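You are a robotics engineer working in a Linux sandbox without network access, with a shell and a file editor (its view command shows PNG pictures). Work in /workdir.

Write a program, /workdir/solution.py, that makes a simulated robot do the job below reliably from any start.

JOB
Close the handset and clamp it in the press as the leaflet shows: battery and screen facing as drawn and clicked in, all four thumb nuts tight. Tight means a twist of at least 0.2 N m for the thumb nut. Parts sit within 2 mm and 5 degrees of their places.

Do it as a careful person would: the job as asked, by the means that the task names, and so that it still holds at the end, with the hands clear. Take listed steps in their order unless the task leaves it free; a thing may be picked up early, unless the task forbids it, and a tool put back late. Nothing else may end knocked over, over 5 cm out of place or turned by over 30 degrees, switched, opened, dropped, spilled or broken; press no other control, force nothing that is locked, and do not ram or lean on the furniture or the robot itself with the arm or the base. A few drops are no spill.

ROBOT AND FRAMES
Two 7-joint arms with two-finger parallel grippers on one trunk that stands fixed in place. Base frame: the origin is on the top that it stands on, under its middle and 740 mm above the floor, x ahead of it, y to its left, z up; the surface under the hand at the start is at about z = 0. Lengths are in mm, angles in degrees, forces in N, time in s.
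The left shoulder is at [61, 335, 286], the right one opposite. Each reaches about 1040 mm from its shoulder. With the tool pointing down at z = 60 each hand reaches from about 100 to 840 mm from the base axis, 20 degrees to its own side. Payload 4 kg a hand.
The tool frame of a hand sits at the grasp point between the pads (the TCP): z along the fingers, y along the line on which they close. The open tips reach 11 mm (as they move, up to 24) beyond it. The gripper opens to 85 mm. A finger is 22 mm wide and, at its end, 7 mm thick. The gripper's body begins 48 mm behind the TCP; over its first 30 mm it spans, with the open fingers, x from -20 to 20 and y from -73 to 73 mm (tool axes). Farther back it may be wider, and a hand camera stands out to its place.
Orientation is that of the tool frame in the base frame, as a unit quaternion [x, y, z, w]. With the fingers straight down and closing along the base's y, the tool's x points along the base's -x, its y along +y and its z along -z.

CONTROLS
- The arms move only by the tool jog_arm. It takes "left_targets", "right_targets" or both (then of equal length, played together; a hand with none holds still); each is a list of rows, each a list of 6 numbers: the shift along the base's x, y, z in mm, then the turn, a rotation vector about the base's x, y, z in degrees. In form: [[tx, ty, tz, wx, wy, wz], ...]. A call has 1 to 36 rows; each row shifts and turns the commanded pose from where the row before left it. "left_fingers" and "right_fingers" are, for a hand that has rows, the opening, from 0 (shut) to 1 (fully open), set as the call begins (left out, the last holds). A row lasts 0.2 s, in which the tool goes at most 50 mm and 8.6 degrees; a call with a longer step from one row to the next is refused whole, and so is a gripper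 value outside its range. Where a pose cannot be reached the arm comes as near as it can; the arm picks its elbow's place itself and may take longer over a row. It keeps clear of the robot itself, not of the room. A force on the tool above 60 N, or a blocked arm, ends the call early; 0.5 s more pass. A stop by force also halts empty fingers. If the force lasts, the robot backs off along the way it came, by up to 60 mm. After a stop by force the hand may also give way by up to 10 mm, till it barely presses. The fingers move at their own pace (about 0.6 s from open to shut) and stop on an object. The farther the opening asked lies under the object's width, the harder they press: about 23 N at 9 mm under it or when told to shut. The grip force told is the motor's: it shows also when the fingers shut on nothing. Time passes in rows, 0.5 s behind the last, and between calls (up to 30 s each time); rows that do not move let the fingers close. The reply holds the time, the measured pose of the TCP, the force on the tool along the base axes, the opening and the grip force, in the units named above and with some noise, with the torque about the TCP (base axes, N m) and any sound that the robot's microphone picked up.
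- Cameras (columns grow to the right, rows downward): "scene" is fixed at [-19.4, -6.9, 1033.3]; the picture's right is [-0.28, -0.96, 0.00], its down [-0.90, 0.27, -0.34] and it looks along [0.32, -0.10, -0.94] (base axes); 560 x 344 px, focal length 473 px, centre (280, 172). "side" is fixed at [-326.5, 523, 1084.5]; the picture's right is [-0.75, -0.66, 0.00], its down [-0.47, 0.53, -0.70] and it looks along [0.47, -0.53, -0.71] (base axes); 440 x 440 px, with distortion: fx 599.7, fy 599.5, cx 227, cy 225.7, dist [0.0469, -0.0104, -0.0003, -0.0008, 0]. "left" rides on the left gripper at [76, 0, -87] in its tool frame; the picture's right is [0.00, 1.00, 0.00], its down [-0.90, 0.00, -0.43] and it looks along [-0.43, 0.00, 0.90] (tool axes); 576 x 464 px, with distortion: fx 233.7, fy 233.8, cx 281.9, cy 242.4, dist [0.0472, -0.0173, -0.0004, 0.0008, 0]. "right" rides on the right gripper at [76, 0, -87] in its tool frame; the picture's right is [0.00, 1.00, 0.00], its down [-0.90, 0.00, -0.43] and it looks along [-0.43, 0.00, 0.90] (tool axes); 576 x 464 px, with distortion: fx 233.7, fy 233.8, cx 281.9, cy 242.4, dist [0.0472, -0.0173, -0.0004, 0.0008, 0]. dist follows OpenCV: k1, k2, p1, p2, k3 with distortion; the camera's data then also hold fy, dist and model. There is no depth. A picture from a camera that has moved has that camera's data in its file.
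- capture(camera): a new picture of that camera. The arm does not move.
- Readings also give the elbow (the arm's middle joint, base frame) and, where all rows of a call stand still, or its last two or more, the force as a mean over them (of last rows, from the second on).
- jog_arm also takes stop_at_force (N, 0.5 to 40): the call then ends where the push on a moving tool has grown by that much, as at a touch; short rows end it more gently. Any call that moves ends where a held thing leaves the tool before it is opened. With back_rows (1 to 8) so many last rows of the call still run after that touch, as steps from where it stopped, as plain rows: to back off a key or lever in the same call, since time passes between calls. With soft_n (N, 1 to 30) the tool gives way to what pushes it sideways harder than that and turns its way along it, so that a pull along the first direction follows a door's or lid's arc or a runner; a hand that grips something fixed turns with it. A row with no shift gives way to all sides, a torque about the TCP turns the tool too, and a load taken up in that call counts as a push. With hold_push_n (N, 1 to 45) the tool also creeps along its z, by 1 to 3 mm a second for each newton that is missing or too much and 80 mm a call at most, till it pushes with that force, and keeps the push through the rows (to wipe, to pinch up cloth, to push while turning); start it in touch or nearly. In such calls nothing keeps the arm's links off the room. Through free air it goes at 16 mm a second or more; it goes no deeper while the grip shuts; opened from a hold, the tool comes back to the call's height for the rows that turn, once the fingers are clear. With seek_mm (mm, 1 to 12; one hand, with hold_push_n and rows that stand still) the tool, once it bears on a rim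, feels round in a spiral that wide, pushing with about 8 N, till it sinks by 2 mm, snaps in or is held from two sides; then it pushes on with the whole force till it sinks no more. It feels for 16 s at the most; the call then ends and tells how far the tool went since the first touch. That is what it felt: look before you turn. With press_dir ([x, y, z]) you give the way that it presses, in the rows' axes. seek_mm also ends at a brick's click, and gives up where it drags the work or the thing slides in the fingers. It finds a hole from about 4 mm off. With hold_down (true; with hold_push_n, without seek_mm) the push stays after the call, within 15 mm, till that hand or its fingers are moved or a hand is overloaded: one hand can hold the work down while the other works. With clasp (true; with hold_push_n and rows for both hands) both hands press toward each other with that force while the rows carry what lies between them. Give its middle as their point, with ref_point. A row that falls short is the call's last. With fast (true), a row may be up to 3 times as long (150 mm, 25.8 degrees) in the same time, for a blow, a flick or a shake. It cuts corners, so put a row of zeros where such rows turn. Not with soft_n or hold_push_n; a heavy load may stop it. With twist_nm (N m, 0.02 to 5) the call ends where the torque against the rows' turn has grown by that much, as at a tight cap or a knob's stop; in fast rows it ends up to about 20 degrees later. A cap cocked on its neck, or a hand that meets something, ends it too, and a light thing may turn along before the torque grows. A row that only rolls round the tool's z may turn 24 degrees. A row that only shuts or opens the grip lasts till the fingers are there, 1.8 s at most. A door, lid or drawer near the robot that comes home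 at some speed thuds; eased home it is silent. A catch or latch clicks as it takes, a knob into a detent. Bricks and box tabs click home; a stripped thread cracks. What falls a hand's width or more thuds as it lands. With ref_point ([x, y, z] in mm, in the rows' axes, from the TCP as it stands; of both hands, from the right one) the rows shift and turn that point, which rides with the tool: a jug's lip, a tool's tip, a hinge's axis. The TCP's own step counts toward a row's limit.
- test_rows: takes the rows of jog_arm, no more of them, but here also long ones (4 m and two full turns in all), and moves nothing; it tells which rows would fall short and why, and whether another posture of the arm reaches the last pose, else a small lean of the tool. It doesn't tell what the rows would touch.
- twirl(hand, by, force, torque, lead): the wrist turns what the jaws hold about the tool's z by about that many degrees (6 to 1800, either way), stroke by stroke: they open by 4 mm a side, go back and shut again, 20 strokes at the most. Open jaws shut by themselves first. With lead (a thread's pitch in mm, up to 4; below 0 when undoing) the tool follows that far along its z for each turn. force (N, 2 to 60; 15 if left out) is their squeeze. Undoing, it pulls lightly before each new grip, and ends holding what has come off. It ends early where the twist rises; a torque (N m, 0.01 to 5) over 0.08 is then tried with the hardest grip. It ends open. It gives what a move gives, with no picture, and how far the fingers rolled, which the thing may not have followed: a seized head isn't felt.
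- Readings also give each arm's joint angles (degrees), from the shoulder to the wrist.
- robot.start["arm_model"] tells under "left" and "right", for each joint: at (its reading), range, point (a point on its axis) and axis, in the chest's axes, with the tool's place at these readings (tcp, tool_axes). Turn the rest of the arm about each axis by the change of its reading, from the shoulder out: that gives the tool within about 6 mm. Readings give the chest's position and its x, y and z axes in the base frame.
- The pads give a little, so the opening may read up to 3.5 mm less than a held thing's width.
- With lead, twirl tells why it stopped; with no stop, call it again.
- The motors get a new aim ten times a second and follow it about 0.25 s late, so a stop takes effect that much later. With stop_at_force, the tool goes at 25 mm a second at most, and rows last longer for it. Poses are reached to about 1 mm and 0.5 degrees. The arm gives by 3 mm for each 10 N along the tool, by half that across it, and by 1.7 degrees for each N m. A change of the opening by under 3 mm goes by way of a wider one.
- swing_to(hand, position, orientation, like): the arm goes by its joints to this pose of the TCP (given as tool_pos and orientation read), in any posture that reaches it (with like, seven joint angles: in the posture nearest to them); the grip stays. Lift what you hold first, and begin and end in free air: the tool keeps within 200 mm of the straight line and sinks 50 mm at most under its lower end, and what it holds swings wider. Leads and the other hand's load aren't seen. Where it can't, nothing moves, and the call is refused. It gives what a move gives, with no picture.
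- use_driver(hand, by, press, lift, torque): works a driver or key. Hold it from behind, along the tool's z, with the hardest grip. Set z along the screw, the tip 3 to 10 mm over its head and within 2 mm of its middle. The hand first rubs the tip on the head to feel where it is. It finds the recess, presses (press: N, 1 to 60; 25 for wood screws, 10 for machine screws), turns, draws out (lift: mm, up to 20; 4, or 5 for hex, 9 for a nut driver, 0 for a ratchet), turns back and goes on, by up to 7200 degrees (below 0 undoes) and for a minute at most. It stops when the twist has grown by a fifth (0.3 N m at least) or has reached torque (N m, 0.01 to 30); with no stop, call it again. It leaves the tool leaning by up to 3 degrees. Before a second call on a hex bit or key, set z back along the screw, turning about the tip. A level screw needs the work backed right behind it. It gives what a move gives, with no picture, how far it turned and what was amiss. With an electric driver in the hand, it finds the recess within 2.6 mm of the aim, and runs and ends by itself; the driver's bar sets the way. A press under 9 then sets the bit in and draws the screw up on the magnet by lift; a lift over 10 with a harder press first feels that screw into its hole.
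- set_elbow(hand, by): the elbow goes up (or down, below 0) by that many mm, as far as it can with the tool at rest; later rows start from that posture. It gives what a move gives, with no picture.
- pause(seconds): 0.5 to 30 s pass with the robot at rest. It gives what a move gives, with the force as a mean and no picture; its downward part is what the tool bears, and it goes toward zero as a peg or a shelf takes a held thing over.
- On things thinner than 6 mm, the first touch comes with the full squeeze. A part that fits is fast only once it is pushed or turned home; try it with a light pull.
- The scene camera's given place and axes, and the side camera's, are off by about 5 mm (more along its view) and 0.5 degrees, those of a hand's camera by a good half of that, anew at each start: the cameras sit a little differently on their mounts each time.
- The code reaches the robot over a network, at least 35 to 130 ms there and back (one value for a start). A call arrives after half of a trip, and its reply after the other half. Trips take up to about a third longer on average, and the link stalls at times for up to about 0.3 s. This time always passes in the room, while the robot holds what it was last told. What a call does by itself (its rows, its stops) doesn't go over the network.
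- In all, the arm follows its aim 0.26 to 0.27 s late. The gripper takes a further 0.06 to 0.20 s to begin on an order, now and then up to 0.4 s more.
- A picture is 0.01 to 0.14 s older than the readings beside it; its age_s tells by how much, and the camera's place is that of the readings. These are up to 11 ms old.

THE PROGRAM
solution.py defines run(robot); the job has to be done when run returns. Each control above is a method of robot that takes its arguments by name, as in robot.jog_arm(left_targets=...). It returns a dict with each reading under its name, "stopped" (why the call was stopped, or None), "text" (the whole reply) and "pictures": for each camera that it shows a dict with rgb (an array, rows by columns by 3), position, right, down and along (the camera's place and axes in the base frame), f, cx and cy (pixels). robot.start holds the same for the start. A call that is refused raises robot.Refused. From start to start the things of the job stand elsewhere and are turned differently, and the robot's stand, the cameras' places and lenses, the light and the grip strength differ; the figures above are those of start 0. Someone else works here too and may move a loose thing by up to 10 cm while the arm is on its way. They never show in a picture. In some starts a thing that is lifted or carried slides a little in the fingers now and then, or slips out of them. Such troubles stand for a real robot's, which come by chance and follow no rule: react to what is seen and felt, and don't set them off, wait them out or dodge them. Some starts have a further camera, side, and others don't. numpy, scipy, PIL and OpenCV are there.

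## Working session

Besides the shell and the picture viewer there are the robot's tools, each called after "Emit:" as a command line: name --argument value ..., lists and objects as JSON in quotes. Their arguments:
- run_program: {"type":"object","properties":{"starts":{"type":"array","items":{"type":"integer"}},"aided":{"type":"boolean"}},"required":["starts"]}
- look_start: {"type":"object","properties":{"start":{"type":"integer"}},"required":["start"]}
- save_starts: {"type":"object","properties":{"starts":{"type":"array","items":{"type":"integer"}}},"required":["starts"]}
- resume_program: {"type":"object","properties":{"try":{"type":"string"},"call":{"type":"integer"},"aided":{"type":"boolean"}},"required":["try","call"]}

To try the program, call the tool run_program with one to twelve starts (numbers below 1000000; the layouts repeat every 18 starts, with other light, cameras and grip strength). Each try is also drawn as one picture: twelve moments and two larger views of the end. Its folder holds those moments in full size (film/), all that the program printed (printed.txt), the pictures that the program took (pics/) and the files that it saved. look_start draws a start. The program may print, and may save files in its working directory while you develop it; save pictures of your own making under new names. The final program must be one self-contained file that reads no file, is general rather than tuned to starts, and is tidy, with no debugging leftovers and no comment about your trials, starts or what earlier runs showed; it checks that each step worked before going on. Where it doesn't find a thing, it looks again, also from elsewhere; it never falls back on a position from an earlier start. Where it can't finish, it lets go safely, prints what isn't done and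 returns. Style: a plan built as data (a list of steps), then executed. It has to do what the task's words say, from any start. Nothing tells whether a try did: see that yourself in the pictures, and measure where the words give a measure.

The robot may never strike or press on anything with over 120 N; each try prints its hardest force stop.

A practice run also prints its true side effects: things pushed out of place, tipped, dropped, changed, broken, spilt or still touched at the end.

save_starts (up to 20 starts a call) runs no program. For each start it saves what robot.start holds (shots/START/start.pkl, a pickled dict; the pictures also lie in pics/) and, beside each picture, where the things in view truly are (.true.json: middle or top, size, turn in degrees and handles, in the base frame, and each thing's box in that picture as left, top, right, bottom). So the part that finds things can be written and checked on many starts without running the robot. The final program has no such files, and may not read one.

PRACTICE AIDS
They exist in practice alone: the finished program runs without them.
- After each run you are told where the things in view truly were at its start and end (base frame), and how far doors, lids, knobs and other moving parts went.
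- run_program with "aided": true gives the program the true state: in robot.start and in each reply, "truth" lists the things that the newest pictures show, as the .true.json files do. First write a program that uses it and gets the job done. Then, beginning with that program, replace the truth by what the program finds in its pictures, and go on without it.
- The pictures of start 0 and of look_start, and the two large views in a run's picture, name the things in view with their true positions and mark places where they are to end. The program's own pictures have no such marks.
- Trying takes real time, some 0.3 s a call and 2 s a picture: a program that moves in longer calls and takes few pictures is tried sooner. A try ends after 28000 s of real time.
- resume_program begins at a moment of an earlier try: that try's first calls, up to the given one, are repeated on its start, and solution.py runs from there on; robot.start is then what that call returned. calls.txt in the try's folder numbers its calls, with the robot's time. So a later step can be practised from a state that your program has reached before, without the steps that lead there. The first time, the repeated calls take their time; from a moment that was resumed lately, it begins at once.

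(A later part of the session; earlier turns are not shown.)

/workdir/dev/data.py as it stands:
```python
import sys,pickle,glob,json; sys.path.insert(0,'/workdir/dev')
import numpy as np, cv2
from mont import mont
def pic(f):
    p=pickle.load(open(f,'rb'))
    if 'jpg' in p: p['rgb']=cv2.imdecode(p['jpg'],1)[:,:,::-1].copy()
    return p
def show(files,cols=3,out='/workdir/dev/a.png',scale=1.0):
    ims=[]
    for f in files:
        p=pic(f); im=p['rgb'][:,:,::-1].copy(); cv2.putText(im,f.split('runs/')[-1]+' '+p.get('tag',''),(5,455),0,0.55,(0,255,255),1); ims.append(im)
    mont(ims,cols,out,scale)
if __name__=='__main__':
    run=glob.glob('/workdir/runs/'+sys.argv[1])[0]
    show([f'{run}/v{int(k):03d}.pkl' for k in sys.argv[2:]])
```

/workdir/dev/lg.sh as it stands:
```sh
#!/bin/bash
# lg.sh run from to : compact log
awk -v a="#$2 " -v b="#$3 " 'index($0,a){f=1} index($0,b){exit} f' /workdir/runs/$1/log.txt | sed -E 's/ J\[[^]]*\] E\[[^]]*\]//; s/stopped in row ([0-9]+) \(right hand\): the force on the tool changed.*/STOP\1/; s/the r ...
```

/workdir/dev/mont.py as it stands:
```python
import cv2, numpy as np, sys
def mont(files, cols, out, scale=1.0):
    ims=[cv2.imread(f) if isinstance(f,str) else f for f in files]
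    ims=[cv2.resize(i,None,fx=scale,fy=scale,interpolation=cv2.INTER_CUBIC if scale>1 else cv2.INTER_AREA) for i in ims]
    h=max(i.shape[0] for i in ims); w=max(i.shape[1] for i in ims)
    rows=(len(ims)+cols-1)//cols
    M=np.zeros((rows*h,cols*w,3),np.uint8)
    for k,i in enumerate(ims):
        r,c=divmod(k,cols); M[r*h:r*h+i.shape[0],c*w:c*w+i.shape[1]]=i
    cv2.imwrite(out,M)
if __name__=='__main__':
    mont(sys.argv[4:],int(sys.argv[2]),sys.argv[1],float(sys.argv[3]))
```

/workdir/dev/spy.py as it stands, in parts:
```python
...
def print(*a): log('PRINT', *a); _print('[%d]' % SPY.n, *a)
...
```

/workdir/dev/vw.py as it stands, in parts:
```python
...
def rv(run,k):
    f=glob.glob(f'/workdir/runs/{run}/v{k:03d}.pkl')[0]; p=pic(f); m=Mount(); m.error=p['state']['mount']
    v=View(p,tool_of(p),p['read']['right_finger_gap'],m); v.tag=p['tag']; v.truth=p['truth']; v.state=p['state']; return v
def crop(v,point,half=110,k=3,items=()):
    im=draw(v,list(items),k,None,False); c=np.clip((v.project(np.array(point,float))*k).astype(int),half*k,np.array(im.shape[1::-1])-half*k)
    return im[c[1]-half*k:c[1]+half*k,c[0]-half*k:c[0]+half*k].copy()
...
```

```bash
cd /workdir/dev; ./lg.sh 041_start58 485 560 210
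```

```text
  #485 j2 t1217/1296 [290.1, -57.8, 119.2] h1.1 tilt1.3 gap36.2 F[0 1 1] 
=== screw on nut 4  (call 485, t 1217)
  #486 j6 fing=44 t1243/1332 [123.2, -163.3, 71.4] h30.1 tilt20.2 gap43.5 F[0 0 0] 
  #488 capture v071 confirm thumb nut
@ confirm thumb nut at [ 100.8 -176.     7.5] slope 0.0 err [-0.2  0.   0. ] yaw 0.0 ttilt 0
  #489 j1 t1245/1335 [107.2, -170.2, 51.1] h30.2 tilt19.8 gap43.5 F[0 0 0] 
  #490 j5 stop=6 t1247/1335 [107.2, -174.1, 26.7] h30.1 tilt19.9 gap43.5 F[-1  0  0] 
  #491 j1 t1247/1336 [108.4, -170.8, 26.8] h30.2 tilt20.3 gap43.5 F[ 1 -1  0] 
  #492 j1 t1248/1337 [107.4, -172.1, 26.7] h29.5 tilt20.0 gap43.5 F[0 1 0] 
  #493 j1 t1249/1337 [107.6, -171.8, 26.2] h30.2 tilt19.8 gap43.5 F[0 0 0] 
  #494 j1 fing=19 t1250/1338 [107.8, -171.6, 26.2] h30.1 tilt19.8 gap26.1 F[ 0 -1  0] 
  #495 j2 t1251/1339 [108.0, -172.4, 76.0] h30.2 tilt19.8 gap26.1 F[0 0 0] 
  #496 j4 t1254/1342 [224.0, -85.4, 71.0] h14.9 tilt20.1 gap26.1 F[ 0  1 -1] 
  #497 j1 t1255/1343 [225.4, -85.6, 40.5] h14.9 tilt20.1 gap26.1 F[0 0 0] 
  #498 j9 stop=4 t1257/1345 [224.2, -84.1, 26.1] h14.9 tilt20.1 gap26.1 F[0 0 1] STOP7
@ lower short 7.9
  #499 j1 fing=34 t1258/1346 [223.9, -84.2, 26.0] h14.9 tilt20.1 gap33.9 F[0 0 0] 
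  #500 j2 t1259/1346 [223.9, -85.0, 74.9] h14.9 tilt19.8 gap33.9 F[ 0 -1 -1] 
  #501 j12 fing=85 t1262/1348 [229.7, -129.9, 109.5] h105.2 tilt0.4 gap85.3 F[ 0  0 -1] 
  #503 capture v072 set_aside thumb nut
  #504 j6 fing=85 t1265/1351 [194.1, -125.5, 109.8] h59.9 tilt0.1 gap85.3 F[0 0 0] 
  #506 capture v073 set_aside thumb nut
  #507 j8 fing=85 t1268/1354 [171.1, -87.0, 110.0] h0.0 tilt0.1 gap85.3 F[-1  0  0] 
  #509 capture v074 set_aside thumb nut
@ set_aside 
  #510 j8 fing=44 t1273/1358 [216.9, -84.7, 74.3] h60.0 tilt0.4 gap43.5 F[ 1 -1  0] 
  #512 capture v075 confirm thumb nut
@ confirm thumb nut at [215.5 -85.8   7.5] slope 0.0 err [-0.5  0.2  0. ] yaw 0.0 ttilt 0
  #513 j1 t1275/1360 [215.3, -86.0, 53.6] h60.3 tilt0.2 gap43.5 F[0 1 1] 
  #514 j6 stop=6 t1277/1361 [214.5, -86.8, 27.2] h60.9 tilt0.3 gap43.5 F[0 0 0] 
  #515 j1 t1278/1362 [215.7, -85.8, 27.6] h60.3 tilt0.2 gap43.5 F[0 0 1] 
  #516 j1 fing=20 t1279/1363 [215.7, -85.9, 27.5] h60.3 tilt0.2 gap25.3 F[ 0  0 -1] 
  #517 j2 t1280/1364 [215.1, -85.2, 78.1] h60.4 tilt0.4 gap25.3 F[ 0 -1  0] 
  #518 j7 t1282/1366 [397.3, -153.7, 117.5] h30.0 tilt0.3 gap25.3 F[ 0 -1  0] 
  #520 capture v076 gauge thumb nut
@ gauge thumb nut change [-0.3 -0.1  0.  -0.   0.1  0. ] at [ 396.6 -153.7   98.3] slope 0.3 err [-0.4 -0.7 -0.2] yaw 0.0 ttilt 1
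  #521 j1 t1284/1368 [398.3, -151.9, 79.8] h30.0 tilt0.3 gap25.3 F[ 0  0 -1] 
  #522 j1 t1285/1369 [397.0, -152.4, 81.3] h29.5 tilt0.2 gap25.3 F[0 0 0] 
  #523 j4 stop=4 t1286/1370 [397.2, -152.7, 77.4] h29.5 tilt0.3 gap25.3 F[1 0 1] STOP3
@ lower short 2.8
  #524 j3 hold=5 seek=4 pres=[0, 0, -1] t1303/1401 [396.7, -158.2, 71.0] h31.2 tilt0.4 gap24.3 F[0 0 4] went: [-0.4, -5.8, -5.9]
  #525 j6 hold=3 t1306/1407 [393.6, -158.0, 73.7] h-58.6 tilt0.8 gap24.3 F[-4  1  4] 
  #526 j8 stop=4 t1308/1410 [395.4, -158.1, 77.7] h-58.6 tilt0.3 gap24.3 F[-1  0 -1] 
PRINT screw on nut 4: the nut did not take the thread
  #528 j10 stop=10 t1312/1413 [395.6, -157.9, 125.0] h-58.6 tilt0.3 gap24.3 F[0 0 0] 
@ recover 
  #529 j12 t1315/1416 [397.4, -153.7, 120.4] h29.7 tilt0.4 gap24.3 F[0 0 0] 
  #531 capture v077 gauge thumb nut
@ gauge thumb nut change [-2.9 -0.1 -0.1 -0.   0.1  0. ] at [ 394.3 -155.2  100.6] slope 0.3 err [-1.7 -1.2 -0.4] yaw 0.0 ttilt 11
  #532 j1 t1317/1418 [400.2, -151.8, 80.7] h30.0 tilt0.4 gap24.3 F[ 0  1 -2] 
  #533 j1 t1318/1419 [399.8, -150.5, 80.1] h30.0 tilt0.6 gap24.3 F[0 0 0] 
  #534 j1 t1319/1419 [398.8, -152.2, 80.8] h29.5 tilt0.2 gap24.3 F[ 1 -1  0] 
  #535 j1 t1320/1420 [399.7, -151.1, 80.8] h30.0 tilt0.2 gap24.3 F[1 0 0] 
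  #536 j4 stop=4 t1321/1421 [399.7, -150.9, 76.7] h30.0 tilt0.2 gap24.3 F[0 0 1] STOP3
@ lower short 2.2
  #537 j3 hold=5 seek=4 pres=[0, 0, -1] t1338/1446 [397.8, -145.0, 75.9] h30.1 tilt0.7 gap24.3 F[-3 -3  6] went: [-2.1, 6.0, -0.6]
  #538 j6 hold=3 t1341/1451 [400.2, -143.2, 75.8] h-60.0 tilt1.1 gap24.3 F[-1 -1  3] 
  #539 j8 stop=4 t1343/1454 [400.2, -142.9, 80.2] h-60.0 tilt1.1 gap24.3 F[0 1 0] 
PRINT screw on nut 4: the nut did not take the thread
  #541 j10 stop=10 t1347/1457 [399.4, -143.1, 127.9] h-60.0 tilt1.0 gap24.3 F[0 0 0] 
  #542 j16 t1352/1464 [218.6, -84.3, 74.1] h59.9 tilt0.4 gap24.3 F[ 0 -1 -1] 
  #543 j1 t1353/1464 [219.6, -82.0, 42.1] h60.3 tilt0.6 gap24.3 F[0 0 0] 
  #544 j9 stop=4 t1355/1466 [220.0, -84.3, 27.0] h60.3 tilt0.6 gap24.3 F[0 0 0] STOP7
@ lower short 7.5
  #545 j1 fing=34 t1356/1467 [220.0, -84.3, 27.0] h60.3 tilt0.6 gap33.5 F[ 0 -1  0] 
  #546 j2 t1357/1468 [220.3, -83.5, 76.3] h60.3 tilt0.4 gap33.5 F[-1 -1  1] 
  #547 j6 fing=85 t1359/1468 [229.0, -132.2, 109.4] h105.0 tilt0.2 gap84.7 F[0 1 1] 
  #549 capture v078 set_aside thumb nut
  #550 j6 fing=85 t1362/1471 [193.1, -125.3, 110.5] h60.2 tilt0.0 gap84.7 F[0 0 0] 
  #552 capture v079 set_aside thumb nut
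  #553 j8 fing=85 t1365/1473 [170.7, -86.7, 110.4] h-0.3 tilt0.2 gap84.7 F[0 0 0] 
  #555 capture v080 set_aside thumb nut
@ set_aside 
  #557 capture v081 check_press 
  #558 j6 fing=85 t1370/1478 [313.2, -135.5, 189.8] h45.0 tilt0.3 gap84.7 F[ 0  1 -1] 
  #559 set_e by=300 t1372/1479 [313.0, -135.2, 189.7] h44.8 tilt0.3 gap84.7 F[ 1  1 -1] 
```

```bash
cd /workdir/dev; ./lg.sh 041_start58 313 486 200 | grep "twirl\|===\|j12\|gauge\|SETBACK\|@ survey\|@  " | head -50; echo; ./lg.sh 041_start58 557 810 200 | grep -v "capture\|fing=85" | head -120
```

```text
@   measure score 0.42 err [-0.9  0.1  0.   0.   0.  -0.2]
=== screw on nut 1  (call 313, t 426)
  #314 j12 fing=44 t432/505 [308.0, -343.5, 79.9] h-0.3 tilt0.1 gap43.2 F[0 0 0] 
  #329 capture v048 gauge thumb nut
@ gauge thumb nut change [-1.6 -0.  -0.1 -0.   0.   0. ] at [394.2 -57.3  97.9] slope 0.1 err [-0.8 -1.3 -1.6] yaw 0.0 ttilt 2
  #343 j12 fing=36 t482/554 [397.7, -57.0, 124.1] h45.2 tilt0.3 gap35.2 F[0 1 0] 
  #348 twirl by=1080 lead=1.0 torq=0.08 t550/613 [394.6, -52.0, 75.1] h-174.5 tilt0.7 gap36.1 F[0 0 0] fingers rolled: 940.0 | strokes: 6
  #349 twirl by=1080 lead=1.0 torq=0.08 t623/686 [395.3, -52.0, 73.5] h-174.3 tilt0.7 gap36.1 F[0 1 0] fingers rolled: 900.0 | strokes: 6
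  #350 twirl by=1080 lead=1.0 torq=0.08 t659/717 [393.9, -52.1, 73.6] h19.0 tilt0.6 gap36.2 F[0 0 0] fingers rolled: 218.0 | strokes: 4 | stopped: the twist at the wrist rose to the torque asked for
=== screw on nut 2  (call 351, t 660)
  #363 capture v050 gauge thumb nut
@ gauge thumb nut change [ 0.  -0.   0.  -0.   0.1  0. ] at [ 292.9 -152.    99.8] slope 0.4 err [-0.1 -0.   0.3] yaw 0.0 ttilt 1
  #376 j12 fing=36 t696/754 [291.9, -153.4, 124.6] h30.1 tilt0.2 gap35.0 F[0 0 0] 
  #384 twirl by=1080 lead=1.0 torq=0.08 t767/814 [294.1, -151.8, 75.0] h169.6 tilt0.7 gap35.9 F[-1  0  0] fingers rolled: 940.0 | strokes: 6
  #385 twirl by=1080 lead=1.0 torq=0.08 t839/878 [293.7, -152.0, 72.8] h169.8 tilt0.9 gap37.0 F[0 0 0] fingers rolled: 900.0 | strokes: 6
  #386 twirl by=1080 lead=1.0 torq=0.08 t876/911 [294.3, -152.0, 72.8] h-0.7 tilt0.9 gap36.2 F[0 0 0] fingers rolled: 218.0 | strokes: 4 | stopped: the twist at the wrist rose to the torque asked for
=== screw on nut 3  (call 387, t 877)
SETBACK in confirm the thumb nut is not where it was seen
SETBACK in pick the thumb nut is not where it was seen
SETBACK in bring the thumb nut is not where it was seen
@   measure score 0.03 err [  0.2  -0.4   0.  180.   -0.1  -0. ]
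@ survey 
@    thumb nut [ 157.9 -192.7    7.5] slope 0 score 0.49 n8
@    thumb nut [ 100.1 -176.     7.5] slope 0 score 0.35 n4
  #449 j12 fing=85 t987/1079 [227.8, -129.3, 111.7] h105.0 tilt0.2 gap85.2 F[ 0 -1  0] 
  #470 capture v070 gauge thumb nut
@ gauge thumb nut change [-0.2 -0.1  0.  -0.   0.2  0. ] at [293.1 -57.7 101.1] slope 0.1 err [0.1 0.3 0.6] yaw 0.0 ttilt 1
  #479 j12 fing=36 t1039/1133 [293.3, -56.5, 123.1] h45.2 tilt0.1 gap35.6 F[0 0 0] 
  #482 twirl by=1080 lead=1.0 torq=0.08 t1106/1194 [289.6, -55.6, 73.6] h-175.3 tilt0.7 gap35.9 F[ 0 -1  0] fingers rolled: 940.0 | strokes: 6
  #483 twirl by=1080 lead=1.0 torq=0.08 t1179/1260 [290.4, -55.5, 71.3] h-175.0 tilt1.1 gap35.9 F[0 0 0] fingers rolled: 900.0 | strokes: 6
  #484 twirl by=1080 lead=1.0 torq=0.08 t1216/1296 [290.4, -55.8, 70.1] h1.1 tilt1.3 gap36.2 F[0 0 0] fingers rolled: 218.0 | strokes: 4 | stopped: the twist at the wrist rose to the torque asked for
=== screw on nut 4  (call 485, t 1217)

  #559 set_e by=300 t1372/1479 [313.0, -135.2, 189.7] h44.8 tilt0.3 gap84.7 F[ 1  1 -1] 
@ check_press 
@ recover 
@   measure score 0.03 err [-0.3  1.1  0.   0.   0.   0. ]
@ inspect thumb nut NOT SEEN
@ survey 
@    thumb nut [218.8 -84.6   7.5] slope 0 score 0.51 n8
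  #598 j6 fing=44 t1426/1525 [219.3, -85.5, 76.6] h32.0 tilt0.2 gap43.2 F[ 0 -1  0] 
@ confirm thumb nut at [218.9 -84.7   7.5] slope 0.0 err [-1.1  0.3  0. ] yaw 0.0 ttilt 0
  #601 j1 t1428/1527 [219.4, -84.6, 52.5] h32.0 tilt0.3 gap43.2 F[0 0 0] 
  #602 j5 stop=6 t1430/1528 [218.6, -83.3, 27.3] h31.6 tilt0.3 gap43.2 F[ 0  0 -1] 
  #603 j1 t1431/1529 [219.5, -85.1, 27.5] h31.6 tilt0.1 gap43.2 F[ 0 -1  0] 
  #604 j1 t1432/1530 [218.2, -85.2, 28.6] h32.2 tilt0.5 gap43.2 F[ 0  0 -1] 
  #605 j1 t1433/1530 [218.6, -85.4, 27.5] h32.0 tilt0.1 gap43.2 F[0 0 0] 
  #606 j1 t1434/1531 [219.4, -85.0, 27.4] h31.6 tilt0.1 gap43.2 F[0 0 0] 
  #607 j1 t1434/1531 [218.9, -83.9, 27.9] h32.2 tilt0.1 gap43.2 F[0 1 1] 
  #608 j1 t1435/1532 [219.2, -85.2, 27.7] h32.2 tilt0.1 gap43.2 F[ 1 -1  0] 
  #609 j1 fing=20 t1436/1533 [219.2, -84.9, 27.6] h31.8 tilt0.2 gap25.5 F[0 0 0] 
  #610 j2 t1437/1533 [216.6, -85.0, 75.8] h31.8 tilt0.3 gap25.5 F[0 0 0] 
  #611 j7 t1439/1535 [399.1, -153.1, 119.9] h30.0 tilt0.3 gap25.5 F[0 0 0] 
@ gauge thumb nut change [ 0.3 -0.   0.1 -0.   0.1  0. ] at [ 398.7 -153.    99.6] slope 0.2 err [-0.3  0.   0.1] yaw 0.0 ttilt 1
  #614 j1 t1441/1537 [395.7, -153.7, 80.9] h30.0 tilt0.3 gap25.5 F[ 0  0 -1] 
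  #615 j1 t1442/1538 [396.7, -152.9, 80.3] h29.9 tilt0.2 gap25.5 F[1 0 0] 
  #616 j4 stop=4 t1443/1539 [396.6, -152.7, 77.6] h30.0 tilt0.2 gap25.5 F[0 0 1] STOP3
@ lower short 2.8
  #617 j3 hold=5 seek=4 pres=[0, 0, -1] t1454/1556 [398.1, -157.5, 71.7] h30.0 tilt0.5 gap24.0 F[0 0 1] went: [1.7, -4.6, -5.7] | stopped in row 3 (right hand): it sank and bears again, or is held fro
  #618 j6 hold=3 t1457/1563 [396.8, -157.3, 74.1] h-60.0 tilt0.6 gap24.0 F[-3  1  4] 
  #619 j8 stop=4 t1459/1565 [398.2, -157.1, 77.7] h-60.0 tilt0.6 gap24.0 F[ 1  0 -1] 
PRINT screw on nut 4: the nut did not take the thread
  #621 j10 stop=10 t1463/1568 [398.8, -157.5, 126.2] h-60.0 tilt0.6 gap24.0 F[ 0  1 -1] 
@ recover 
  #622 j12 t1466/1572 [395.9, -152.4, 119.9] h29.9 tilt0.1 gap24.0 F[ 0 -1  0] 
@ gauge thumb nut change [-2.4 -0.1 -0.1 -0.   0.1 -0. ] at [ 394.  -153.3   99.7] slope 0.2 err [-2.  -1.3 -1.3] yaw 0.0 ttilt 12
  #625 j1 t1468/1575 [398.9, -151.5, 80.5] h30.3 tilt0.2 gap24.0 F[-1  1  0] 
  #626 j4 stop=4 t1470/1577 [398.5, -151.8, 76.4] h30.3 tilt0.1 gap24.0 F[0 0 0] STOP3
@ lower short 1.8
  #627 j3 hold=5 seek=4 pres=[0, 0, -1] t1484/1601 [389.5, -148.0, 74.6] h30.0 tilt0.2 gap24.0 F[0 0 5] went: [-8.7, 4.0, -1.7]
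  #628 j6 hold=3 t1487/1606 [389.4, -146.6, 75.2] h-60.0 tilt0.6 gap24.0 F[-1  3  6] 
  #629 j8 stop=4 t1490/1608 [388.9, -147.9, 77.8] h-59.8 tilt0.5 gap24.0 F[ 0 -1 -1] 
PRINT screw on nut 4: the nut did not take the thread
  #631 j10 stop=10 t1494/1612 [389.5, -147.0, 126.3] h-59.8 tilt0.2 gap24.0 F[1 0 0] 
  #632 j15 t1498/1618 [217.8, -86.0, 74.4] h60.0 tilt0.3 gap24.0 F[0 1 0] 
  #633 j1 t1499/1619 [218.1, -87.2, 42.4] h60.0 tilt0.3 gap24.0 F[-1 -1  0] 
  #634 j9 stop=4 t1501/1621 [218.1, -86.2, 26.7] h60.0 tilt0.3 gap24.0 F[-1  0  1] STOP7
@ lower short 7.1
  #635 j1 fing=34 t1502/1621 [219.0, -85.6, 26.8] h60.0 tilt0.3 gap33.2 F[1 1 0] 
  #636 j2 t1503/1622 [218.7, -87.1, 75.8] h59.9 tilt0.2 gap33.2 F[0 0 0] 
@ set_aside 
  #649 set_e by=300 t1517/1635 [313.1, -137.0, 191.0] h45.1 tilt0.3 gap84.9 F[1 0 0] 
@ check_press 
@ recover 
  #653 set_e by=300 t1521/1638 [385.5, -196.8, 122.9] h74.6 tilt0.0 gap84.9 F[ 0 -1  0] 
@   measure score 0.02 err [ -0.1   0.3   0.  180.   -0.1  -0. ]
@ inspect thumb nut NOT SEEN
  #669 set_e by=300 t1543/1654 [175.0, -104.6, 230.5] h60.4 tilt0.3 gap84.9 F[0 0 0] 
  #673 set_e by=300 t1547/1656 [223.3, 44.8, 230.8] h59.8 tilt0.2 gap84.9 F[0 0 0] 
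@ survey 
@    thumb nut [219.2 -83.9   7.5] slope 0 score 0.50 n8
  #691 j7 fing=44 t1577/1688 [219.9, -84.8, 76.1] h96.0 tilt0.2 gap43.1 F[0 0 0] 
@ confirm thumb nut at [219.2 -84.    7.5] slope 0.0 err [-0.8  0.   0. ] yaw 0.0 ttilt 0
  #694 j1 t1580/1691 [219.9, -82.5, 52.8] h96.5 tilt0.1 gap43.5 F[ 0  1 -1] 
  #695 j5 stop=6 t1582/1692 [218.8, -84.3, 28.7] h96.5 tilt0.3 gap43.5 F[0 0 0] 
  #696 j1 t1582/1692 [218.9, -84.4, 27.7] h96.3 tilt0.2 gap43.2 F[-1  0  0] 
  #697 j1 fing=20 t1584/1693 [219.0, -84.5, 27.4] h96.3 tilt0.2 gap25.1 F[0 0 0] 
  #698 j2 t1585/1694 [218.6, -83.2, 75.0] h96.5 tilt0.1 gap25.1 F[ 0  1 -1] 
  #699 j10 t1588/1696 [396.5, -154.5, 121.0] h29.4 tilt0.2 gap25.1 F[ 0  0 -1] 
@ gauge thumb nut change [-1.  -0.1 -0.  -0.   0.3 -0. ] at [ 395.5 -154.6  101.1] slope 0.3 err [-0.5 -0.6 -0.4] yaw 0.0 ttilt 0
  #702 j2 t1590/1698 [396.5, -152.8, 81.0] h30.0 tilt0.1 gap25.1 F[0 0 0] 
  #703 j1 t1591/1699 [398.3, -153.3, 79.9] h30.0 tilt0.2 gap25.1 F[0 0 0] 
  #704 j1 t1592/1700 [397.6, -152.1, 80.4] h30.0 tilt0.1 gap25.1 F[ 0 -1  0] 
  #705 j1 t1592/1700 [396.4, -152.4, 81.0] h30.0 tilt0.7 gap25.1 F[ 0  0 -1] 
  #706 j1 t1593/1701 [397.7, -152.0, 80.9] h30.0 tilt0.1 gap25.1 F[0 0 0] 
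  #707 j1 t1594/1702 [397.8, -153.4, 79.7] h30.0 tilt0.3 gap25.1 F[0 0 0] 
  #708 j1 t1595/1702 [397.4, -152.1, 80.8] h30.0 tilt0.3 gap25.1 F[0 1 0] 
  #709 j4 stop=4 t1596/1704 [398.3, -152.0, 77.1] h30.0 tilt0.1 gap25.1 F[0 0 0] STOP3
@ lower short 2.4
  #710 j3 hold=5 seek=4 pres=[0, 0, -1] t1613/1734 [391.0, -161.6, 69.7] h31.3 tilt0.5 gap24.2 F[0 1 1] went: [-7.0, -9.5, -7.4]
  #711 j6 hold=3 t1616/1742 [386.6, -153.1, 70.7] h-57.6 tilt1.3 gap24.2 F[-9 15  3] 
  #712 j8 stop=4 t1617/1745 [386.6, -152.8, 70.5] h-57.8 tilt0.9 gap24.2 F[-1  1  0] STOP2
  #713 j1 fing=34 t1618/1746 [386.6, -152.9, 70.4] h-57.8 tilt0.9 gap33.5 F[-1  0 -1] 
  #714 j2 t1619/1746 [386.3, -153.0, 119.0] h-57.9 tilt1.0 gap33.5 F[0 1 0] 
  #715 j11 fing=36 t1624/1751 [396.4, -152.6, 124.4] h30.3 tilt0.2 gap35.5 F[0 0 0] 
  #716 j1 t1625/1752 [396.1, -153.5, 101.0] h30.1 tilt0.2 gap35.5 F[1 0 0] 
  #717 j5 stop=6 t1627/1753 [397.7, -151.4, 78.8] h29.7 tilt0.2 gap36.1 F[0 3 4] 
  #718 twirl by=1080 lead=1.0 torq=0.08 t1629/1757 [396.8, -152.0, 82.0] h29.7 tilt0.2 gap0.0 F[0 0 0] fingers rolled: 0.0 | strokes: 0 | stopped: the grip shut on nothing
  #719 twirl by=1080 lead=1.0 torq=0.08 t1631/1760 [396.9, -152.0, 82.1] h29.7 tilt0.2 gap0.0 F[0 0 1] fingers rolled: 0.0 | strokes: 0 | stopped: the jaws are shut, and hold nothing
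  #720 twirl by=1080 lead=1.0 torq=0.08 t1633/1761 [396.9, -152.0, 82.1] h29.7 tilt0.2 gap0.0 F[0 0 0] fingers rolled: 0.0 | strokes: 0 | stopped: the jaws are shut, and hold nothing
  #721 twirl by=1080 lead=1.0 torq=0.08 t1635/1763 [396.9, -152.0, 82.1] h29.7 tilt0.2 gap0.0 F[1 0 0] fingers rolled: 0.0 | strokes: 0 | stopped: the jaws are shut, and hold nothing
  #722 twirl by=1080 lead=1.0 torq=0.08 t1637/1764 [396.9, -152.0, 82.1] h29.7 tilt0.2 gap0.0 F[ 0 -1 -1] fingers rolled: 0.0 | strokes: 0 | stopped: the jaws are shut, and hold nothing
  #723 j2 t1638/1764 [397.2, -152.5, 128.9] h29.7 tilt0.2 gap0.0 F[ 1  0 -1] 
PRINT screw on nut 4: the nut did not come tight on the plate
  #725 j1 fing=10 t1641/1765 [397.1, -152.4, 128.6] h29.7 tilt0.2 gap9.7 F[1 1 0] 
  #726 j10 stop=10 t1644/1766 [397.2, -151.9, 178.1] h29.7 tilt0.2 gap9.7 F[0 1 0] 
SETBACK in find_press the press is not to be seen
SETBACK in check_press the press is not to be seen
SETBACK in recover the press is not to be seen
  #759 j9 fing=36 t1695/1802 [399.4, -151.8, 124.7] h29.8 tilt0.3 gap35.5 F[0 0 0] 
  #760 j1 t1696/1802 [396.6, -151.2, 100.9] h30.3 tilt0.1 gap35.5 F[-1  0  0] 
  #761 j5 stop=6 t1698/1803 [396.6, -153.5, 77.0] h29.8 tilt0.3 gap35.5 F[0 0 0] 
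  #762 j1 t1698/1803 [396.4, -153.1, 77.0] h29.8 tilt0.5 gap35.5 F[0 0 0] 
  #763 j1 t1699/1804 [397.5, -152.7, 76.8] h30.3 tilt0.3 gap35.5 F[0 1 0] 
  #764 j1 t1700/1804 [395.8, -153.1, 77.7] h29.9 tilt0.3 gap35.5 F[-1  0  1] 
  #765 j1 t1701/1805 [397.1, -153.4, 77.3] h30.0 tilt0.3 gap35.5 F[1 0 0] 
  #766 j1 t1702/1805 [396.5, -152.2, 76.3] h29.9 tilt0.5 gap35.5 F[-1  1  0] 
  #767 j1 t1702/1806 [396.1, -152.9, 76.2] h30.0 tilt0.3 gap35.5 F[-1  0 -1] 
  #768 twirl by=1080 lead=1.0 torq=0.08 t1726/1826 [401.4, -149.7, 74.6] h-10.2 tilt0.8 gap0.0 F[-1 -1 -1] fingers rolled: 220.0 | strokes: 2 | stopped: the grip shut on nothing
  #769 twirl by=1080 lead=1.0 torq=0.08 t1729/1827 [401.4, -149.7, 74.6] h-10.2 tilt0.8 gap0.0 F[1 1 0] fingers rolled: 0.0 | strokes: 0 | stopped: the jaws are shut, and hold nothing
  #770 twirl by=1080 lead=1.0 torq=0.08 t1731/1828 [401.4, -149.7, 74.6] h-10.2 tilt0.8 gap0.0 F[0 0 0] fingers rolled: 0.0 | strokes: 0 | stopped: the jaws are shut, and hold nothing
  #771 twirl by=1080 lead=1.0 torq=0.08 t1733/1830 [401.4, -149.7, 74.6] h-10.2 tilt0.8 gap0.0 F[0 0 0] fingers rolled: 0.0 | strokes: 0 | stopped: the jaws are shut, and hold nothing
  #772 twirl by=1080 lead=1.0 torq=0.08 t1735/1831 [401.4, -149.7, 74.6] h-10.2 tilt0.8 gap0.0 F[1 0 0] fingers rolled: 0.0 | strokes: 0 | stopped: the jaws are shut, and hold nothing
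  #773 j2 t1736/1831 [401.3, -148.7, 122.4] h-10.2 tilt0.7 gap0.0 F[0 0 0] 
PRINT screw on nut 4: the nut did not come tight on the plate
  #775 j1 fing=10 t1738/1832 [401.3, -148.7, 121.9] h-10.2 tilt0.8 gap10.1 F[ 0 -1  2] 
  #776 j10 stop=10 t1741/1834 [402.5, -149.1, 170.6] h-10.2 tilt0.7 gap10.1 F[0 0 0] 
SETBACK in find_press the press is not to be seen
SETBACK in check_press the press is not to be seen
SETBACK in recover the press is not to be seen
  #809 j18 t1793/1871 [300.0, -547.3, 265.0] h-39.6 tilt0.4 gap85.1 F[0 0 0] 
PRINT Not done: screw on nut 4; tighten nut 1; tighten nut 2; tighten nut 3; tighten nut 4
```

```bash
cd /workdir/dev; cat > t4.py <<'E'
import sys,glob
from data import pic
run=sys.argv[1]; last=None
for f in sorted(glob.glob(f'/workdir/runs/{run}/v*.pkl')):
    p=pic(f); T={t['name']:t for t in p['truth'] or []}
    b=T.get(sys.argv[2] if len(sys.argv)>2 else 'press base')
    if b and (b['centre'],b['yaw'])!=last:
        last=(b['centre'],b['yaw']); print(f[-8:-4],p['tag'],last,b.get('tilt'))
E
python t4.py 041_start58; python t4.py 041_start55; ./lg.sh 041_start58 313 351 200
```

```text
v000 find_press  ([345.0, -105.0, 25.0], -90.0) 0
v049 confirm thumb nut ([344.0, -102.0, 25.0], -88.0) 0
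v071 confirm thumb nut ([344.0, -101.0, 25.0], -88.0) 0
v117 check_press  ([353.0, -110.0, 25.0], -88.0) 0
v000 find_press  ([295.0, -155.0, 25.0], -90.0) 0
v071 check_press  ([296.0, -156.0, 25.0], -89.0) 0
v073 check_press  ([296.0, -157.0, 25.0], -89.0) 0
  #313 capture v046 inspect clear plate
@   measure score 0.42 err [-0.9  0.1  0.   0.   0.  -0.2]
@ inspect clear plate off [-0.9  0.1  0.   0.   0.  -0.2] at [ 343.8 -104.8   39. ] slope 0.0 err [-0.2  0.2  0. ] yaw -0.2 ttilt 0
=== screw on nut 1  (call 313, t 426)
  #314 j12 fing=44 t432/505 [308.0, -343.5, 79.9] h-0.3 tilt0.1 gap43.2 F[0 0 0] 
  #316 capture v047 confirm thumb nut
@ confirm thumb nut at [ 303.5 -342.9   12.5] slope 0.0 err [-0.5  0.1  0. ] yaw 0.0 ttilt 0
  #317 j1 t434/506 [308.9, -342.2, 58.2] h-0.1 tilt0.1 gap43.2 F[-1 -1  0] 
  #318 j6 stop=6 t436/507 [310.1, -343.8, 33.9] h0.5 tilt0.0 gap43.2 F[0 0 0] 
  #319 j1 t436/508 [308.9, -342.3, 32.3] h-0.1 tilt0.0 gap43.2 F[0 0 1] 
  #320 j1 t437/508 [309.6, -343.2, 33.4] h-0.1 tilt0.0 gap43.2 F[ 0 -1  0] 
  #321 j1 t438/508 [309.0, -342.3, 32.1] h-0.1 tilt0.0 gap43.2 F[0 0 0] 
  #322 j1 t439/509 [309.5, -343.3, 33.1] h-0.1 tilt0.0 gap43.2 F[1 1 0] 
  #323 j1 t440/509 [308.4, -343.8, 33.1] h0.3 tilt0.0 gap43.2 F[0 1 0] 
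  #324 j1 t440/510 [307.9, -342.8, 32.9] h-0.1 tilt0.0 gap43.2 F[0 0 0] 
  #325 j1 fing=20 t442/511 [308.4, -342.6, 32.6] h-0.1 tilt0.0 gap24.5 F[0 0 0] 
  #326 j2 t443/512 [308.6, -341.6, 80.3] h-0.1 tilt0.0 gap24.2 F[ 0  0 -1] 
  #327 j9 t446/515 [398.4, -52.7, 118.0] h44.9 tilt0.1 gap24.4 F[ 0  0 -1] 
  #329 capture v048 gauge thumb nut
@ gauge thumb nut change [-1.6 -0.  -0.1 -0.   0.   0. ] at [394.2 -57.3  97.9] slope 0.1 err [-0.8 -1.3 -1.6] yaw 0.0 ttilt 2
  #330 j1 t448/517 [399.4, -54.0, 80.8] h45.3 tilt0.2 gap24.2 F[0 0 0] 
  #331 j1 t448/517 [402.6, -53.1, 82.2] h44.8 tilt0.1 gap24.2 F[0 0 0] 
  #332 j1 t449/518 [401.5, -52.3, 80.1] h44.8 tilt0.1 gap24.3 F[ 0  0 -1] 
  #333 j1 t450/519 [400.7, -52.6, 80.8] h45.3 tilt0.5 gap24.0 F[ 0  1 -1] 
  #334 j1 t451/520 [401.6, -53.5, 82.1] h44.8 tilt0.4 gap24.0 F[ 1  0 -1] 
  #335 j1 t452/520 [401.6, -52.2, 81.0] h45.4 tilt0.3 gap24.0 F[ 0  0 -1] 
  #336 j1 t452/521 [401.5, -52.3, 79.6] h44.8 tilt0.4 gap24.0 F[0 0 0] 
  #337 j3 stop=4 t454/522 [401.5, -50.1, 73.8] h45.0 tilt2.3 gap24.0 F[-1  1 -2] STOP3
@ lower short -1.0
  #338 j3 hold=5 seek=4 pres=[0, 0, -1] t471/542 [401.2, -49.6, 72.8] h46.5 tilt1.9 gap24.0 F[ 0 -1  5] went: [-0.1, 0.4, -1.0]
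  #339 j6 hold=3 t474/547 [400.7, -58.2, 72.1] h-43.6 tilt1.3 gap24.0 F[  0 -14   2] 
  #340 j8 stop=4 t475/548 [400.6, -58.2, 72.1] h-43.8 tilt1.2 gap24.0 F[1 0 0] STOP2
  #341 j1 fing=34 t476/549 [400.5, -58.3, 72.0] h-43.8 tilt1.2 gap33.8 F[0 0 0] 
  #342 j2 t477/549 [399.5, -58.8, 121.0] h-43.8 tilt1.4 gap33.8 F[ 0  1 -1] 
  #343 j12 fing=36 t482/554 [397.7, -57.0, 124.1] h45.2 tilt0.3 gap35.2 F[0 1 0] 
  #344 j1 t483/554 [397.9, -57.6, 101.9] h45.0 tilt0.1 gap35.2 F[1 0 0] 
  #345 j6 stop=6 t485/555 [395.3, -56.5, 76.3] h45.0 tilt0.2 gap35.2 F[0 0 0] 
  #346 j1 t486/555 [397.4, -56.5, 77.1] h44.5 tilt0.3 gap35.2 F[0 0 0] 
  #347 j1 t486/556 [397.0, -56.7, 77.0] h45.0 tilt0.2 gap35.2 F[0 0 0] 
KEYS ['stopped', 'text', 'clock', 'chest position', 'chest axes', 'fingers rolled', 'strokes', 'truth', 'pictures']
  #348 twirl by=1080 lead=1.0 torq=0.08 t550/613 [394.6, -52.0, 75.1] h-174.5 tilt0.7 gap36.1 F[0 0 0] fingers rolled: 940.0 | strokes: 6
  #349 twirl by=1080 lead=1.0 torq=0.08 t623/686 [395.3, -52.0, 73.5] h-174.3 tilt0.7 gap36.1 F[0 1 0] fingers rolled: 900.0 | strokes: 6
  #350 twirl by=1080 lead=1.0 torq=0.08 t659/717 [393.9, -52.1, 73.6] h19.0 tilt0.6 gap36.2 F[0 0 0] fingers rolled: 218.0 | strokes: 4 | stopped: the twist at the wrist rose to the torque asked for
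```

```bash
cd /workdir/dev; python - <<'E'
from vw import *
ims=[]
for k in (76,77,81,82,83,84):
    v=rv('041_start58',k); print(k,v.tag)
    ims.append(cv2.resize(crop(v,(397,-153,50),90,3),(500,500)))
cv2.imwrite('a.png',np.vstack([np.hstack(ims[:3]),np.hstack(ims[3:])]))
E
```

```text
76 gauge thumb nut
77 gauge thumb nut
81 check_press 
82 check_press 
83 inspect thumb nut
84 inspect thumb nut
```

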